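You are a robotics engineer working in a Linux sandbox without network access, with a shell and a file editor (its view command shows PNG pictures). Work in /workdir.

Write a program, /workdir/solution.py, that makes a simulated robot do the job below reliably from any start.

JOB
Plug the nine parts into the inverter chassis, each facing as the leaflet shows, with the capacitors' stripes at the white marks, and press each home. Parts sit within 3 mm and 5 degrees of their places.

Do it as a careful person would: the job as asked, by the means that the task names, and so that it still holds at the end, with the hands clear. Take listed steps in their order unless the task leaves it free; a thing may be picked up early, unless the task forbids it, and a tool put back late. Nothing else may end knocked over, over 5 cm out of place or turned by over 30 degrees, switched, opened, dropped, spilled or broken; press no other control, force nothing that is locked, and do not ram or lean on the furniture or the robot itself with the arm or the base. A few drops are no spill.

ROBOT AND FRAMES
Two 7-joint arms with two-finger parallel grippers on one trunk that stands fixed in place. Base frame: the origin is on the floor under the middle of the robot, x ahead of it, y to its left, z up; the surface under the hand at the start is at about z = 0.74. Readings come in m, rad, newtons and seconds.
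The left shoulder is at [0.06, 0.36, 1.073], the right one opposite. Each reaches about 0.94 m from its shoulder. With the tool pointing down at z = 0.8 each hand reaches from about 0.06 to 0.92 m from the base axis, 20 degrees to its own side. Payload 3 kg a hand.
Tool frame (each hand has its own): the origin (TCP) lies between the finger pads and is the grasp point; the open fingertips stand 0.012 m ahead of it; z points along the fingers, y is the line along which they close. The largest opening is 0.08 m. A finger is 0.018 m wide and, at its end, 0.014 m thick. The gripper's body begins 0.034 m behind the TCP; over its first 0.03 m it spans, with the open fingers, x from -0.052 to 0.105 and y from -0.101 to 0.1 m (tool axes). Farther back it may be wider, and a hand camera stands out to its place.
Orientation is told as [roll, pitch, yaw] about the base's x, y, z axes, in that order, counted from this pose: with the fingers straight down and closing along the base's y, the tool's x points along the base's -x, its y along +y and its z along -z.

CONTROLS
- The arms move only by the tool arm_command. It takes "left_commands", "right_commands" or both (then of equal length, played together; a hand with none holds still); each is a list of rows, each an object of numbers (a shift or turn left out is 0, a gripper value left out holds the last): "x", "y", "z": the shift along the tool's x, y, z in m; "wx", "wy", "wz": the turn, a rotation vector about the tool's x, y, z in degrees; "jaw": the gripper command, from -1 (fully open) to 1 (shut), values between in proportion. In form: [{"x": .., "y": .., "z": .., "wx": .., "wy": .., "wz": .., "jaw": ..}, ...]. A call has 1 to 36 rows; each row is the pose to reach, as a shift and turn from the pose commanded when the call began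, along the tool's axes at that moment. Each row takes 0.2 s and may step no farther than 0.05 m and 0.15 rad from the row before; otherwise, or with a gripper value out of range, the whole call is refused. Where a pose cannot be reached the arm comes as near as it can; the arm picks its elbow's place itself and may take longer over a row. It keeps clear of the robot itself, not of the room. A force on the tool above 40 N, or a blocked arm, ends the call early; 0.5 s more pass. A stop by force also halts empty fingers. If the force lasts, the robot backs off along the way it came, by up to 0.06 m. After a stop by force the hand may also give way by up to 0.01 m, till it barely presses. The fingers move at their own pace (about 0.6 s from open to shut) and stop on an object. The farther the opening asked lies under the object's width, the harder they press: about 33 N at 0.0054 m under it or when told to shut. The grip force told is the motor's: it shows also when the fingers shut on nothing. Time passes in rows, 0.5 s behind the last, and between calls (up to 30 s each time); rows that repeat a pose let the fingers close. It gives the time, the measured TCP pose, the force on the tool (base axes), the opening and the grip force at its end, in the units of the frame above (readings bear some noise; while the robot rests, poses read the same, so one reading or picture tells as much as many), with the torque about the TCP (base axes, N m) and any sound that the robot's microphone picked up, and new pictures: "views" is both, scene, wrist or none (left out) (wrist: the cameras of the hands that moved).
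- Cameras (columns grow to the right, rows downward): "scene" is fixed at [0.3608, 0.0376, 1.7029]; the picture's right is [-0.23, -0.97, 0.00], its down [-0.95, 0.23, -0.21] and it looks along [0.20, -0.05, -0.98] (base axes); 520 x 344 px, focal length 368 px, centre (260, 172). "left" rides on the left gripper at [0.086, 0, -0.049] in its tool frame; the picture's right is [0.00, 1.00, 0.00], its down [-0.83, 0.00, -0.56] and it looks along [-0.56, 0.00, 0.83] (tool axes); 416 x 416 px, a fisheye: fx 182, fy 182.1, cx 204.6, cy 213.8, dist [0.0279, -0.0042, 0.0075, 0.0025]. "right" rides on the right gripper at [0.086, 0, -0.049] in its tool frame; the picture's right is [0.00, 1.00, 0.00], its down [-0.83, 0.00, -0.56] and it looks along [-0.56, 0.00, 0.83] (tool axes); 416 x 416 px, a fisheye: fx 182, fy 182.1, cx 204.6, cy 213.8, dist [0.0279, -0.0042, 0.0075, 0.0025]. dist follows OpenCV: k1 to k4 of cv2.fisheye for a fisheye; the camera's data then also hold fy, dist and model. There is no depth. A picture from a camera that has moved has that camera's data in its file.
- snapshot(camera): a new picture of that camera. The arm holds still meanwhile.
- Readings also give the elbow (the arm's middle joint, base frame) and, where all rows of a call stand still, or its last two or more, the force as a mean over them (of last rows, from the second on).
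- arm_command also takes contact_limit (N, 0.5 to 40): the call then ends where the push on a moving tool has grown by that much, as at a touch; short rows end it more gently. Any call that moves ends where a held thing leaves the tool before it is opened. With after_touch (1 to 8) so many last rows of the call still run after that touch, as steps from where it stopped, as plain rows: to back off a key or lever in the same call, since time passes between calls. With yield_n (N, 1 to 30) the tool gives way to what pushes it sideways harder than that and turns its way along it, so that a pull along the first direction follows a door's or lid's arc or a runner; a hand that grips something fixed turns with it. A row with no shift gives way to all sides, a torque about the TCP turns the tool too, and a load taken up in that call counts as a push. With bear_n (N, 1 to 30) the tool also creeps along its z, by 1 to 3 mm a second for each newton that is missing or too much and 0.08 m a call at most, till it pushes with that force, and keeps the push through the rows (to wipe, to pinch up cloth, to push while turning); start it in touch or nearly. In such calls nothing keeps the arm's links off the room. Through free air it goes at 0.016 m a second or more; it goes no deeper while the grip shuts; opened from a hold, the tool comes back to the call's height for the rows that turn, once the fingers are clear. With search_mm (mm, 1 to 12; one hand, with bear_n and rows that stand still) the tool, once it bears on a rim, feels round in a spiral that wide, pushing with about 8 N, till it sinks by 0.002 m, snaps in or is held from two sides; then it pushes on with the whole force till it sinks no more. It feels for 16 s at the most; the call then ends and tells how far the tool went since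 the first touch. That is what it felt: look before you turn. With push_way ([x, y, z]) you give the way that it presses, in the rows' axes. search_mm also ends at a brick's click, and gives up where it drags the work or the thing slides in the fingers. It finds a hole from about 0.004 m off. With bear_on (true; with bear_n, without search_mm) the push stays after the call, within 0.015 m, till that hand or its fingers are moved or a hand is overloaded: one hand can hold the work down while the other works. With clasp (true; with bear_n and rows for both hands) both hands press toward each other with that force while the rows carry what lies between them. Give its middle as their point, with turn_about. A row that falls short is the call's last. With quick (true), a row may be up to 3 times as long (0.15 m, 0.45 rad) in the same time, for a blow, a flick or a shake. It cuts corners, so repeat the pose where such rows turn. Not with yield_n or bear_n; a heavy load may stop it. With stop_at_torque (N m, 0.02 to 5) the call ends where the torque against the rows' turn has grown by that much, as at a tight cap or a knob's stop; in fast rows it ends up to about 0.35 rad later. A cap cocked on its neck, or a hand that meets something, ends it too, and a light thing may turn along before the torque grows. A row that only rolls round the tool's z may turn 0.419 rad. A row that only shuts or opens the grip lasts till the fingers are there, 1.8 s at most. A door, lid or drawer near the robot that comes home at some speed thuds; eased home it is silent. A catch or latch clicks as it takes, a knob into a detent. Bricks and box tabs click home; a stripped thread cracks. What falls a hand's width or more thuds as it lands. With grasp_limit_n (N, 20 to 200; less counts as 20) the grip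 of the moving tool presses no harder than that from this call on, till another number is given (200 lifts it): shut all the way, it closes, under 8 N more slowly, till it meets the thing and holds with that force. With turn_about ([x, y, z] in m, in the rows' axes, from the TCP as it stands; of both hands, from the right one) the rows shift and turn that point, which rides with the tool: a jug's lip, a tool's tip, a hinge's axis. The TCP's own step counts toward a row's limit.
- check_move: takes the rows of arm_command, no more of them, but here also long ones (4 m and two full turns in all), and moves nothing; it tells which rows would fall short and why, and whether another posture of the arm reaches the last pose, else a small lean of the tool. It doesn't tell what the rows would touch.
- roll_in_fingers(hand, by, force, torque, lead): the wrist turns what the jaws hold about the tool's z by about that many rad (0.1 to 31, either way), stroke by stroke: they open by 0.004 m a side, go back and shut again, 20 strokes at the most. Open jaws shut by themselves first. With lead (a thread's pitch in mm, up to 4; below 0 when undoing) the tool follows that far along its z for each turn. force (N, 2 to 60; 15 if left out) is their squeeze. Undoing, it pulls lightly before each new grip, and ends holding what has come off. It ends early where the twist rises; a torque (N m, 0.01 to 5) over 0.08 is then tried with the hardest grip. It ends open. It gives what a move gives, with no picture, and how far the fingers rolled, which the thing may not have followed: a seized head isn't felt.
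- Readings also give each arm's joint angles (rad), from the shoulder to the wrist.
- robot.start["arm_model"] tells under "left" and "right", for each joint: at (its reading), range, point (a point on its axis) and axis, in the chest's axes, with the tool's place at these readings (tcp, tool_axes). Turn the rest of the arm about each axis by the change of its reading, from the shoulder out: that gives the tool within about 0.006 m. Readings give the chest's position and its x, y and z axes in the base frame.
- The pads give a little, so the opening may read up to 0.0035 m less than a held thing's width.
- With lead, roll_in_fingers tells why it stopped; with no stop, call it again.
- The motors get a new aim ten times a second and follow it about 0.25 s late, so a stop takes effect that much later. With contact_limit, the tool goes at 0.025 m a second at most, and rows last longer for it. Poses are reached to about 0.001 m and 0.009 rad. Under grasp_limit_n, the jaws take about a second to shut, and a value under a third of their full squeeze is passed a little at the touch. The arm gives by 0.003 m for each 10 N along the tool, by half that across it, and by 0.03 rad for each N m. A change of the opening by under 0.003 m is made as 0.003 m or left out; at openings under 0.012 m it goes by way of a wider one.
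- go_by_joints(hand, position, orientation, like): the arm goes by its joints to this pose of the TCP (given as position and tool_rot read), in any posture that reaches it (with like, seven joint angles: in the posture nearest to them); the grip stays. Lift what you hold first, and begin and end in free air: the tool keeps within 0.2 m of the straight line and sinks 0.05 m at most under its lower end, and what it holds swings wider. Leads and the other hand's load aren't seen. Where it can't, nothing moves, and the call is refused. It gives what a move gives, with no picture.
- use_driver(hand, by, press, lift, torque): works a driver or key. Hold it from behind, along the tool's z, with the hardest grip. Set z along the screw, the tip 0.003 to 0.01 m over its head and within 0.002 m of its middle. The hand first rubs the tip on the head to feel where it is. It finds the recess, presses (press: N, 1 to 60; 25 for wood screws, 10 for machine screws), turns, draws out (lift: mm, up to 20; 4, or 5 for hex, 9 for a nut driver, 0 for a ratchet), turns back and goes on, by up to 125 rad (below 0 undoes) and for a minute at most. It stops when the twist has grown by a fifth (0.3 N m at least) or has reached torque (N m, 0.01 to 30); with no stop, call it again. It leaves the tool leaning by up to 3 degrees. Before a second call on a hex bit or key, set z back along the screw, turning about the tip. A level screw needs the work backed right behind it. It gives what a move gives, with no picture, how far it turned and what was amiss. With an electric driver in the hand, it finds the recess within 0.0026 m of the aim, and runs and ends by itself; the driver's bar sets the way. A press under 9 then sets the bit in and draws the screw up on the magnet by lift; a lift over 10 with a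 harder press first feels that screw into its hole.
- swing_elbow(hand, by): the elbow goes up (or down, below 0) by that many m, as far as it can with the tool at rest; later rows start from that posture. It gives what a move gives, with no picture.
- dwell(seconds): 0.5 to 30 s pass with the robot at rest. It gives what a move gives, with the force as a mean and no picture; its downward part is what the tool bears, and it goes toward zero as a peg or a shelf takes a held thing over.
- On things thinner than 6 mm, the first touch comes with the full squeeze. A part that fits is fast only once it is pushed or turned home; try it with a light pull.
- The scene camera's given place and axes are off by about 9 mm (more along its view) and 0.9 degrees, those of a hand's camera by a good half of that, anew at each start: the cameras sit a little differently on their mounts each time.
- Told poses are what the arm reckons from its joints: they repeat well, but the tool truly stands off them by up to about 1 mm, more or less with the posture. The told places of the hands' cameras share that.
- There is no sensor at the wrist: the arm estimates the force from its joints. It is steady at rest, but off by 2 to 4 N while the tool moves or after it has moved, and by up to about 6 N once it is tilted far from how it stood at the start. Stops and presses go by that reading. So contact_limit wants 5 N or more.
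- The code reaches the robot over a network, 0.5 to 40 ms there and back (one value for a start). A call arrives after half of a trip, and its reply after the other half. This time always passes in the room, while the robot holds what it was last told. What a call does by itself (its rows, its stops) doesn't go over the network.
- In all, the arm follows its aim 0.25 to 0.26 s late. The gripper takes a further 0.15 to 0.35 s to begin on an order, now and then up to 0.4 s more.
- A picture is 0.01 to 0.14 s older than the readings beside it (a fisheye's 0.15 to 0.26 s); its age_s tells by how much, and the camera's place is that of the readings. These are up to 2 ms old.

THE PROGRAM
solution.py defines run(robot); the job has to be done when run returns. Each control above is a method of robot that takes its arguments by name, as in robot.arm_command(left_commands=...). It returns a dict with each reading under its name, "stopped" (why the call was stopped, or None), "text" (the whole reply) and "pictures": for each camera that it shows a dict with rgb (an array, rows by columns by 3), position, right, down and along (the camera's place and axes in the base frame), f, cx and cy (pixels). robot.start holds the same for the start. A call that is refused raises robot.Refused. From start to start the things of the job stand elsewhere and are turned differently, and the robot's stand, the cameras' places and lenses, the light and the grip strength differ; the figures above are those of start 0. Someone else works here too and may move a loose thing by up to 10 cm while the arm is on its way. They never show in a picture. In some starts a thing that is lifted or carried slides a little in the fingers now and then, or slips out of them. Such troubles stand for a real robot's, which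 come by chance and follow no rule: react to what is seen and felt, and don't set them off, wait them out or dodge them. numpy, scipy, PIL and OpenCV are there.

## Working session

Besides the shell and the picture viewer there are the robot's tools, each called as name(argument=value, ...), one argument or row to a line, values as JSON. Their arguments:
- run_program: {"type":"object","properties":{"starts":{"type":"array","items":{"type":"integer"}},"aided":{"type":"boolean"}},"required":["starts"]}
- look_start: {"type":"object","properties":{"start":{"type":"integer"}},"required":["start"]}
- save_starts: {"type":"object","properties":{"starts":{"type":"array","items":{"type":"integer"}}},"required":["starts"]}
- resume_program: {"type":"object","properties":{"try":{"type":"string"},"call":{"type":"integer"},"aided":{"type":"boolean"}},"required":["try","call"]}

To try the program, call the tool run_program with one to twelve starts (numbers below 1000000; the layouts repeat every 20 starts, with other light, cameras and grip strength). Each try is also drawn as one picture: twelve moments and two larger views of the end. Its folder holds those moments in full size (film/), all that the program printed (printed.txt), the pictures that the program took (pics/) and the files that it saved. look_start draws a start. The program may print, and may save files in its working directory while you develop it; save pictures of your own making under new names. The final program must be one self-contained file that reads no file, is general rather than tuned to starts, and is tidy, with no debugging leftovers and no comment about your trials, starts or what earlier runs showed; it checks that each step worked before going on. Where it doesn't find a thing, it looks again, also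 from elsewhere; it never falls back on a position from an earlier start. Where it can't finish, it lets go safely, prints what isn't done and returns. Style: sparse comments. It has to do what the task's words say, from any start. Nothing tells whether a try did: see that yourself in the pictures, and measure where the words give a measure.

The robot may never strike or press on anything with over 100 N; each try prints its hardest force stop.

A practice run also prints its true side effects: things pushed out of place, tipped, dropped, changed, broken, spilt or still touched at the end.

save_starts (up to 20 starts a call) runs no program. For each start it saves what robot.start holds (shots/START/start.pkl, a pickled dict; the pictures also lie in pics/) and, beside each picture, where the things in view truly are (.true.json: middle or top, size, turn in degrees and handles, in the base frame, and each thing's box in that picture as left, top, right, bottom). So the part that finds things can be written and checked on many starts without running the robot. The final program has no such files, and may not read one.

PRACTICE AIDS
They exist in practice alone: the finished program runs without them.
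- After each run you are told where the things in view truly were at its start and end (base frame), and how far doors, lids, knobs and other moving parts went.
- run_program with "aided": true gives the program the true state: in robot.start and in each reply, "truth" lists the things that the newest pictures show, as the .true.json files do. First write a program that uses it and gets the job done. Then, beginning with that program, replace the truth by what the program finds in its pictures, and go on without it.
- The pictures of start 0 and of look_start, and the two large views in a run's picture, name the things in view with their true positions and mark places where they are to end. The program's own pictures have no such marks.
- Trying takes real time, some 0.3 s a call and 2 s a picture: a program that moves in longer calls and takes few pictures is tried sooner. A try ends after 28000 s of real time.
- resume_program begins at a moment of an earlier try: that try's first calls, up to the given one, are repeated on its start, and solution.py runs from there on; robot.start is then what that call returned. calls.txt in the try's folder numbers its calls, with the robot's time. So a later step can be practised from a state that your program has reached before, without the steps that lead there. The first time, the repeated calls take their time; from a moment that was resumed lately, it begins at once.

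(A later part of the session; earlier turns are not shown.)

```bash
cd /workdir && ls -la . src src_v1 && cat build.sh && cat src/a_geom.py src/b_models.py
```

```text
.:
total 2544
drwxr-xr-x 10 agent agent    4096 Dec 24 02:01 .
drwxr-xr-x 22 root  root     4096 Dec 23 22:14 ..
drwxr-xr-x  2 agent agent    4096 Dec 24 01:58 __pycache__
-rw-r--r--  1 agent agent    3300 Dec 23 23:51 ba.py
-rw-r--r--  1 agent agent    2124 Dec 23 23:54 boardfit.pkl
-rw-r--r--  1 agent agent    1179 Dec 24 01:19 brief.py
-rwxr-xr-x  1 agent agent     218 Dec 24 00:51 build.sh
-rw-r--r--  1 agent agent     697 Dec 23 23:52 c13.py
-rw-r--r--  1 agent agent     259 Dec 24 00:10 c13b.py
-rw-r--r--  1 agent agent    2089 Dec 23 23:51 cal13.pkl
-rw-r--r--  1 agent agent    1836 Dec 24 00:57 dev.py
-rw-r--r--  1 agent agent    7287 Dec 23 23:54 dims.py
-rw-r--r--  1 agent agent    3848 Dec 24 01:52 dims2.py
-rw-r--r--  1 agent agent     428 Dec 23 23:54 fit1.py
-rw-r--r--  1 agent agent    1609 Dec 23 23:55 fit2.py
-rw-r--r--  1 agent agent    2716 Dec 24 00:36 fit3.py
-rw-r--r--  1 agent agent    1712 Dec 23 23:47 head.py
-rw-r--r--  1 agent agent    1893 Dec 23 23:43 lib.py
-rw-r--r--  1 agent agent     465 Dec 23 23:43 mont.py
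-rw-r--r--  1 agent agent    2586 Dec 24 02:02 o1.txt
-rw-r--r--  1 agent agent    3769 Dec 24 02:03 o2.txt
-rw-r--r--  1 agent agent  515789 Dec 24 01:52 obs.pkl
-rw-r--r--  1 agent agent    1478 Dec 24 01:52 obs.py
drwxr-xr-x  2 agent agent    4096 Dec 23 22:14 pics
drwxr-xr-x 17 agent agent    4096 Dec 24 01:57 runs
drwxr-xr-x 22 agent agent    4096 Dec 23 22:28 shots
-rw-r--r--  1 agent agent   72731 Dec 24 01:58 solution.py
drwxr-xr-x  2 agent agent    4096 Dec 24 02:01 src
drwxr-xr-x  2 agent agent    4096 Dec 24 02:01 src_v1
drwxr-xr-x  3 agent agent    4096 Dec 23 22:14 start0
-rw-r--r--  1 agent agent 1837452 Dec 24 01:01 stats.pkl
-rw-r--r--  1 agent agent    1521 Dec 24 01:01 stats.py
-rw-r--r--  1 agent agent     958 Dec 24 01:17 t1.py
-rw-r--r--  1 agent agent    2034 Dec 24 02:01 t10.py
-rw-r--r--  1 agent agent     482 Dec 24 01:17 t2.py
-rw-r--r--  1 agent agent     497 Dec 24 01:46 t3.py
-rw-r--r--  1 agent agent     622 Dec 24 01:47 t4.py
-rw-r--r--  1 agent agent     753 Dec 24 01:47 t5.py
-rw-r--r--  1 agent agent    1094 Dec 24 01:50 t6.py
-rw-r--r--  1 agent agent     432 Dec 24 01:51 t7.py
-rw-r--r--  1 agent agent     854 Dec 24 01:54 t8.py
-rw-r--r--  1 agent agent    1167 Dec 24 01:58 t9.py
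-rw-r--r--  1 agent agent     229 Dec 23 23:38 up.py
drwxr-xr-x  2 agent agent    4096 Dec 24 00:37 v

src:
total 92
drwxr-xr-x  2 agent agent  4096 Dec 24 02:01 .
drwxr-xr-x 10 agent agent  4096 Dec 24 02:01 ..
-rw-r--r--  1 agent agent  7413 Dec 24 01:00 a_geom.py
-rw-r--r--  1 agent agent  8132 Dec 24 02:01 b_models.py
-rw-r--r--  1 agent agent 14907 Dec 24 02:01 c_vision.py
-rw-r--r--  1 agent agent 15496 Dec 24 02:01 d_scene.py
-rw-r--r--  1 agent agent  6834 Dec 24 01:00 e_arm.py
-rw-r--r--  1 agent agent  7222 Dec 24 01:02 f_plan.py
-rw-r--r--  1 agent agent 13134 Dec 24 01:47 g_job.py
-rw-r--r--  1 agent agent  1631 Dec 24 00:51 z_dev.py

src_v1:
total 92
drwxr-xr-x  2 agent agent  4096 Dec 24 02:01 .
drwxr-xr-x 10 agent agent  4096 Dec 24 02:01 ..
-rw-r--r--  1 agent agent  7413 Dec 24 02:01 a_geom.py
-rw-r--r--  1 agent agent  7989 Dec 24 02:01 b_models.py
-rw-r--r--  1 agent agent 14755 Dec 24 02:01 c_vision.py
-rw-r--r--  1 agent agent 13753 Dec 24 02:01 d_scene.py
-rw-r--r--  1 agent agent  6834 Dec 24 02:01 e_arm.py
-rw-r--r--  1 agent agent  7222 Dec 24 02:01 f_plan.py
-rw-r--r--  1 agent agent 13134 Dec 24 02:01 g_job.py
-rw-r--r--  1 agent agent  1631 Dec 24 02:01 z_dev.py
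#!/bin/bash
# build.sh dev|final
cd /workdir
if [ "$1" = dev ]; then cat src/[a-z]_*.py > solution.py
else cat src/[a-y]_*.py | grep -v '# DEV$' > solution.py; fi
python3 -m py_compile solution.py && wc -l solution.py
"""Plugs the nine parts into the inverter chassis, in the leaflet's order."""
import functools
import itertools

import cv2
import numpy as np
from scipy import ndimage
from scipy.spatial import ConvexHull
from scipy.spatial.transform import Rotation

MM = 0.001
UP = np.array([0.0, 0.0, 1.0])


# ---------------------------------------------------------------- geometry

def turn(vector):
    return Rotation.from_rotvec(vector).as_matrix()


def turn_vector(matrix):
    return Rotation.from_matrix(matrix).as_rotvec()


def about(axis, degrees):
    return turn(np.radians(degrees) * np.eye(3)["xyz".index(axis)])


def unit(v):
    return v / (np.linalg.norm(v, axis=-1, keepdims=True) + 1e-12)


def aligning(a, b):
    """The shortest turn that takes direction a to direction b."""
    axis = np.cross(a, b)
    if np.linalg.norm(axis) < 1e-6:
        axis = np.cross(a, np.eye(3)[np.argmin(abs(a))])
    return turn(unit(axis) * np.arccos(np.clip(a @ b, -1, 1)))


class Pose:
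    def __init__(self, p=(0, 0, 0), R=None):
        self.p = np.array(p, float)
        self.R = np.eye(3) if R is None else np.array(R, float)

    def __matmul__(self, other):
        return Pose(self(other.p), self.R @ other.R)

    def __call__(self, points):
        return np.asarray(points) @ self.R.T + self.p

    def local(self, points):
        return (np.asarray(points) - self.p) @ self.R

    def inverse(self):
        return Pose(-self.p @ self.R, self.R.T)

    def shifted(self, by):
        return Pose(self.p + by, self.R)

    def nudged(self, twist):
        return self @ Pose(twist[:3], turn(twist[3:]))

    def twist_to(self, other):
        return np.r_[self.local(other.p), turn_vector(self.R.T @ other.R)]

    @property
    def yaw(self):
        return np.degrees(np.arctan2(self.R[1, 0], self.R[0, 0]))

    @property
    def tilt(self):
        return np.degrees(np.arccos(np.clip(self.R[2, 2], -1, 1)))


def flat(x, y, z, yaw=0.0):
    return Pose((x, y, z), about("z", yaw))


class Prism:
    """A convex outline (mm, anticlockwise) drawn out along an axis."""

    def __init__(self, outline, low, high, colour, axis="z"):
        outline = np.array(outline, float)
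        n = len(outline)
        order = {"z": [0, 1, 2], "x": [2, 0, 1], "y": [1, 2, 0]}[axis]
        side = unit(np.roll(outline, -1, 0) - outline)
        corners = np.r_[np.c_[outline, np.full(n, low)], np.c_[outline, np.full(n, high)]]
        normals = np.r_[np.c_[side[:, 1], -side[:, 0], np.zeros(n)], [-UP, UP]]
        self.corners, self.normals, self.colour = corners[:, order] * MM, normals[:, order], colour
        self.offsets = (self.corners @ self.normals.T).max(0)
        self.centre = self.corners.mean(0)
        self.radius = np.linalg.norm(self.corners - self.centre, axis=1).max()
        i = np.arange(n)
        j = (i + 1) % n
        self.edges = np.r_[np.c_[i, j, i, np.full(n, n)], np.c_[i + n, j + n, i, np.full(n, n + 1)],
                           np.c_[j, j + n, i, j]]

    def distance(self, points):
        return (points @ self.normals.T - self.offsets).max(-1)

    def skin(self, step):
        """Points on the faces, with the normal and the area that each stands for."""
        points, normals, areas = [], [], []
        for normal, offset in zip(self.normals, self.offsets):
            face = self.corners[abs(self.corners @ normal - offset) < 1e-7]
            u = unit(face[1] - face[0])
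            axes = np.array([u, np.cross(normal, u)])
            low, span = (face @ axes.T).min(0), np.ptp(face @ axes.T, axis=0)
            count = np.maximum(1, np.round(span / step)).astype(int)
            cells = (np.indices(count).reshape(2, -1).T + 0.5) / count * span + low
            cells = cells @ axes + normal * offset
            cells = cells[self.distance(cells) < 1e-7]
            points.append(cells)
            normals.append(np.tile(normal, (len(cells), 1)))
            areas.append(np.full(len(cells), np.prod(span / count)))
        return np.concatenate(points), np.concatenate(normals), np.concatenate(areas)


def box(x0, x1, y0, y1, z0, z1, colour):
    return [Prism([(x0, y0), (x1, y0), (x1, y1), (x0, y1)], z0, z1, colour)]


def block(x, y, length, width, z0, z1, colour):
    return box(x - length / 2, x + length / 2, y - width / 2, y + width / 2, z0, z1, colour)


def circle(x, y, radius, sides):
    a = (np.arange(sides) + 0.5) * 2 * np.pi / sides
    return np.c_[x + radius * np.cos(a), y + radius * np.sin(a)]


def disc(x, y, radius, low, high, colour, axis="z", sides=24):
    return [Prism(circle(x, y, radius, sides), low, high, colour, axis)]


def walls(outer, inner, z0, z1, colour):
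    return [Prism([inner[i - 1], outer[i - 1], outer[i], inner[i]], z0, z1, colour) for i in range(len(outer))]


def frame(x, y, outer, inner, z0, z1, colour):
    signs = np.array([(-1, -1), (1, -1), (1, 1), (-1, 1)]) / 2
    return walls((x, y) + signs * outer, (x, y) + signs * inner, z0, z1, colour)


class Shape:
    def __init__(self, prisms):
        self.prisms = prisms
        self.corners = np.concatenate([p.corners for p in prisms])
        self.centres = np.array([p.centre for p in prisms])
        self.radii = np.array([p.radius for p in prisms])
        self.centre = (self.corners.min(0) + self.corners.max(0)) / 2
        self.radius = np.linalg.norm(self.corners - self.centre, axis=1).max()
        self.ends = np.concatenate([p.corners[p.edges[:, :2]] for p in prisms])
        self.sides = np.concatenate([p.normals[p.edges[:, 2:]] for p in prisms])
        self.skins = {}

    def distance(self, points):
        return np.min([p.distance(points) for p in self.prisms], axis=0)

    def skin(self, step):
        """Outer surface as points, normals, areas and colours."""
        if step not in self.skins:
            parts = [p.skin(step) + (p.colour,) for p in self.prisms]
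            points, normals, areas = (np.concatenate([s[k] for s in parts]) for k in range(3))
            colours = np.concatenate([np.full(len(s[0]), s[3]) for s in parts])
            bare = self.distance(points + normals * 2e-5) > 0
            self.skins[step] = points[bare], normals[bare], areas[bare], colours[bare]
        return self.skins[step]


def cast(bodies, origin, rays):
    """First hits of rays on (shape, pose) bodies: depth, body, colour and normal."""
    count = len(rays)
    depth, which = np.full(count, 9.0), np.full(count, -1)
    colour, normal = np.zeros(count, int), np.zeros((count, 3))
    for k, (shape, pose) in enumerate(bodies):
        o, d = pose.local(origin), rays @ pose.R
        to = shape.centres - o
        along = to @ d.T
        reach = ((to ** 2).sum(1) - shape.radii ** 2)[:, None]
        near = (reach < 0) | ((along > 0) & (along ** 2 > reach))
        for i in np.flatnonzero(near.any(1)):
            prism, some = shape.prisms[i], np.flatnonzero(near[i])
            slope = d[some] @ prism.normals.T + 1e-15
            t = (prism.offsets - prism.normals @ o) / slope
            entries = np.where(slope < 0, t, -9.0)
            enter = entries.max(1)
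            hit = (enter > 0) & (enter < np.where(slope > 0, t, 9.0).min(1)) & (enter < depth[some])
            some = some[hit]
            depth[some], which[some], colour[some] = enter[hit], k, prism.colour
            normal[some] = prism.normals[entries[hit].argmax(1)] @ pose.R.T
    return depth, which, colour, normal


# ---------------------------------------------------------------- the things and the hand (sizes in mm)

HAND, TABLE, TRAY, PINK, BOARD, BLACK, WHITE, METAL, COPPER, GREEN, ORANGE, YELLOW, BLUE, RED = range(14)
# Each colour in full light, then the range of its saturation and of its brightness in shade and glare.
PALETTE, SATURATIONS, LIGHTS = np.split(np.array([
    (150, 150, 145, 0.02, 0.10, 50, 230), (150, 178, 160, 0.10, 0.145, 55, 205), (62, 62, 62, -0.02, 0.02, 26, 105),
    (210, 155, 155, 0.20, 0.35, 42, 220), (30, 90, 50, 0.12, 0.85, 32, 170), (55, 55, 53, 0.00, 0.08, 8, 90),
    (225, 222, 208, 0.02, 0.12, 85, 290), (170, 168, 158, -0.04, 0.12, 70, 290), (190, 130, 70, 0.30, 0.85, 15, 170),
    (75, 165, 95, 0.38, 0.90, 28, 170), (195, 102, 36, 0.70, 1.35, 30, 180), (205, 163, 24, 0.70, 1.10, 45, 180),
    (40, 60, 110, 0.20, 0.75, 25, 130), (120, 22, 18, 0.70, 1.55, 20, 90)]), [3, 5], axis=1)
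TABLE_TOP = 0.74
BOARD_TOP = TABLE_TOP + 40.7 * MM


def clips(x, y, outer, inner, gap, z0, z1, colour):
    prisms = []
    for k in (-1, 1):
        prisms += block(x + k * (outer[0] + inner[0]) / 4, y, (outer[0] - inner[0]) / 2, outer[1], z0, z1, colour)
        for j in (-1, 1):
            prisms += block(x + k * (inner[0] + gap) / 4, y + j * (outer[1] + inner[1]) / 4,
                            (inner[0] - gap) / 2, (outer[1] - inner[1]) / 2, z0, z1, colour)
    return prisms


def capacitor_socket(x, y):
    return (walls(circle(x, y, 21.3, 24), circle(x, y, 18.1, 24), 0, 15, BLACK)
            + frame(x, y, (21, 31), (3.2, 14), 0, 6, BLACK) + box(x - 5.1, x + 5.1, y - 21.7, y - 18.8, 2, 15.3, WHITE))


def tray(nests):
    return Shape(block(0, 0, 179, 199, 0, 5, TRAY) + frame(0, 0, (180, 200), (175.6, 195.6), 0, 11, TRAY) + nests)


CHASSIS = Shape(
    block(0, 0, 230, 150, -1.6, 0, BOARD) + block(0, 0, 226, 146, -40.7, -1.6, METAL)
    + frame(34, 48, (30, 22), (20.6, 12.6), 0, 8, BLACK) + frame(-8, -50, (38.7, 13.7), (32.5, 7), 0, 8, BLACK)
    + frame(8, -2, (42.7, 11), (36.5, 4.8), 0, 8, BLACK) + frame(74, -2, (42.7, 11), (36.5, 4.8), 0, 8, BLACK)
    + frame(88, 48, (35.4, 15), (29.4, 8.6), 0, 9, ORANGE) + frame(-88, -52, (25.2, 14.8), (19.2, 8.6), 0, 9, GREEN)
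    + capacitor_socket(-82, 46) + capacitor_socket(-24, 46)
    + block(-72, -6, 56, 19.6, 0, 4.6, BLACK) + clips(-72, -6, (56, 19.6), (51.6, 15.2), 30, 4.6, 15, COPPER)
    + sum((block(56 + 14 * k, -50, 10, 15, 0, 4, BLACK) for k in range(4)), []))
MODULE_TRAY = tray(
    frame(-40, 60, (37.5, 29), (22, 14), 5, 14.7, PINK) + frame(40, 60, (45.6, 25), (30, 10), 5, 14.7, PINK)
    + frame(-40, 0, (53, 21.5), (37, 6), 5, 14.7, PINK) + frame(40, 0, (53, 21.5), (37, 6), 5, 14.7, PINK)
    + frame(0, -60, (49.3, 24), (33.3, 8.3), 5, 14.7, PINK))
CAPACITOR_TRAY = tray(
    frame(-38, 50, (19.3, 29.3), (3.5, 15), 5, 12, PINK) + frame(38, 50, (19.3, 29.3), (3.5, 15), 5, 12, PINK)
    + frame(-42, -45, (35.7, 25.9), (19.4, 8.8), 5, 15, PINK)
    + block(30, -46, 58.5, 22.5, 5, 13.2, PINK) + clips(30, -46, (58.5, 22.5), (54, 15), 31.2, 13.2, 18, PINK))
BENCH = Shape(block(0, 0, 4000, 4000, -10, 0, TABLE)), flat(0.5, 0, TABLE_TOP)


class Kind:
    """A sort of part. A pinch is a pair of faces: azimuth, x, y, width, length, lower and upper edge."""

    def __init__(self, prisms, colour, pinches):
        self.shape, self.colour, self.pinches = Shape(prisms), colour, pinches
        points, _, areas, _ = self.shape.skin(3 * MM)
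        middle = np.average(points, axis=0, weights=areas)
        planes = ConvexHull(self.shape.corners).equations
        normals, heights = planes[:, :3], -planes[:, :3] @ middle - planes[:, 3]
        self.rests, self.steady = [], []
        for down in normals[np.argsort(normals[:, 2])]:
            if any(-rest[2] @ down > 0.995 for rest in self.rests):
                continue
            rest = aligning(-down, UP)
            plumbs = np.r_[[-UP], np.c_[circle(0, 0, 0.1, 8), -np.ones(8)]] @ rest
            holds = normals[(plumbs @ normals.T / heights).argmax(1)] @ down > 0.999
            if holds[0] or down[2] < -0.999:
                self.rests.append(rest)
            if holds.all():
                self.steady.append(rest)


def terminal_block(poles, length, plug, colour):
    prisms = block(0, 0, length, 15.7, 8.3, 28.3, colour) + block(0, 0, plug, 8.2, 0, 8.3, colour)
    for x in (np.arange(poles) - (poles - 1) / 2) * 10.2:
        prisms += disc(x, 0, 3.2, 28.3, 28.4, METAL, sides=10) + box(x - 3, x + 3, -7.95, -7.85, 13, 21, BLACK)
    return Kind(prisms, colour, [(90, 0, 0, 16, length, 8, 28), (0, 0, 0, length, 16, 8, 28)])


def stripe(radius, half_angle, z0, z1):
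    a = np.radians(np.linspace(-half_angle, half_angle, 5) - 90)
    return [Prism(radius * np.c_[np.cos(a), np.sin(a)], z0, z1, WHITE)]


FUSE = Kind(disc(0, 0, 7, -13.8, 13.8, WHITE, "x", 16) + disc(0, 0, 7, 13.8, 25.5, METAL, "x", 16)
            + disc(0, 0, 7, -25.5, -13.8, METAL, "x", 16), WHITE, [(90, 0, 0, 13.2, 26, -4.5, 0.5)])
GREEN_BLOCK = terminal_block(2, 22, 18.8, GREEN)
ORANGE_BLOCK = terminal_block(3, 32.2, 29, ORANGE)
MODULE = Kind(block(0, 0, 56, 32, 12.7, 14.4, BLUE) + block(0, 0, 32, 6.7, 0, 7, BLACK)
              + block(0, 0, 40, 13.5, 7, 12.7, BLACK) + box(-16.8, 8.6, -10.7, 10.7, 14.4, 25, METAL)
              + box(17.9, 25.8, -6.9, 6.9, 14.4, 20.4, WHITE), BLUE,
              [(90, -4, 0, 21.8, 25, 14.5, 25), (0, 0, 0, 56, 32, 10, 16), (90, 0, 0, 32, 56, 10, 16)])
CARD = Kind(box(-21.8, 21.8, 3.3, 4.9, 13.3, 47.2, RED) + block(0, 0, 36, 4.4, 0, 7.4, BLACK)
            + block(0, 0, 43.8, 9.8, 7.4, 13.3, BLACK) + box(-18.8, 2.8, -6, 3.3, 31.6, 45, BLACK)
            + box(6.6, 17.5, -0.8, 3.3, 34.6, 42.2, WHITE) + box(-3.7, 8.8, 2, 3.3, 18.9, 22.2, BLACK), RED,
            [(90, -8, -0.55, 10.9, 21.6, 31.6, 45), (0, 0, 4.1, 43.7, 6, 13, 47), (0, 0, 0, 43.7, 9.8, 7, 14)])
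RELAY = Kind(block(0, 0, 28.4, 21.4, 7.4, 40.7, YELLOW) + block(-9, 0, 2, 12, 0, 7.4, YELLOW)
             + block(9, 0, 2, 12, 0, 7.4, YELLOW), YELLOW,
             [(90, 0, 0, 21.6, 28.5, 8, 41), (0, 0, 0, 28.5, 21.6, 8, 41)])
CAPACITOR = Kind(disc(0, 0, 17.3, 5, 49.8, BLUE) + disc(0, 0, 12.1, 49.8, 50.2, METAL)
                 + block(0, -5, 2.5, 2.5, 0, 5, METAL) + block(0, 5, 2.5, 2.5, 0, 5, METAL)
                 + stripe(17.55, 24.4, 12.1, 47.8) + box(-5.6, 5.6, -16.4, -12.5, 49.8, 50.3, WHITE), BLUE,
                 [(azimuth, 0, 0, 34.6, 8, 5, 50) for azimuth in range(0, 180, 15)])

# In the leaflet's order: name, kind, tray, place in the tray, place on the chassis.
LEAFLET = [
    ("fuse", FUSE, CAPACITOR_TRAY, (30, -46, 19.7), (-72, -6, 11.7)),
    ("green terminal block", GREEN_BLOCK, CAPACITOR_TRAY, (-42, -45, 7), (-88, -52, 0.7)),
    ("orange terminal block", ORANGE_BLOCK, MODULE_TRAY, (40, 60, 7), (88, 48, 0.7)),
    ("control module", MODULE, MODULE_TRAY, (0, -60, 7), (-8, -50, 0.7)),
    ("first driver card", CARD, MODULE_TRAY, (-40, 0, 7), (8, -2, 0.7)),
    ("second driver card", CARD, MODULE_TRAY, (40, 0, 7), (74, -2, 0.7)),
    ("relay", RELAY, MODULE_TRAY, (-40, 60, 7), (34, 48, 0.7)),
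    ("first capacitor", CAPACITOR, CAPACITOR_TRAY, (38, 50, 7), (-82, 46, 0.7)),
    ("second capacitor", CAPACITOR, CAPACITOR_TRAY, (-38, 50, 7), (-24, 46, 0.7))]


def fingers(opening, extra=0.0):
    prisms = []
    for k in (1, -1):
        for half, outline in ((9, [(0, -6), (13.5, -6), (13.5, 12), (0, 12)]),
                              (10.5, [(9, -36), (26, -36), (26, -27), (13.5, -6), (4, -6)])):
            outline = np.array(outline, float)
            outline += np.sign(outline - outline.mean(0)) * extra + (opening / MM / 2, 0)
            prisms.append(Prism((outline * (k, 1))[::k], -half - extra, half + extra, HAND, "x"))
    return prisms


PALM = block(0, 0, 60, 210, -100, -32, HAND)
HOUSING = Shape([Prism([(-115, -31), (-34, -20), (-34, 20), (-115, 31)], -103, 103, HAND, "y"),
                 Prism([(-100, 25), (-88, 25), (-46, 84), (-46, 98), (-68, 112), (-86, 92)], -14, 14, HAND, "y")]
                + box(-54, -20, -17, 17, -80, -44, HAND) + disc(0, 0, 48, -200, -110, HAND, sides=8))
```

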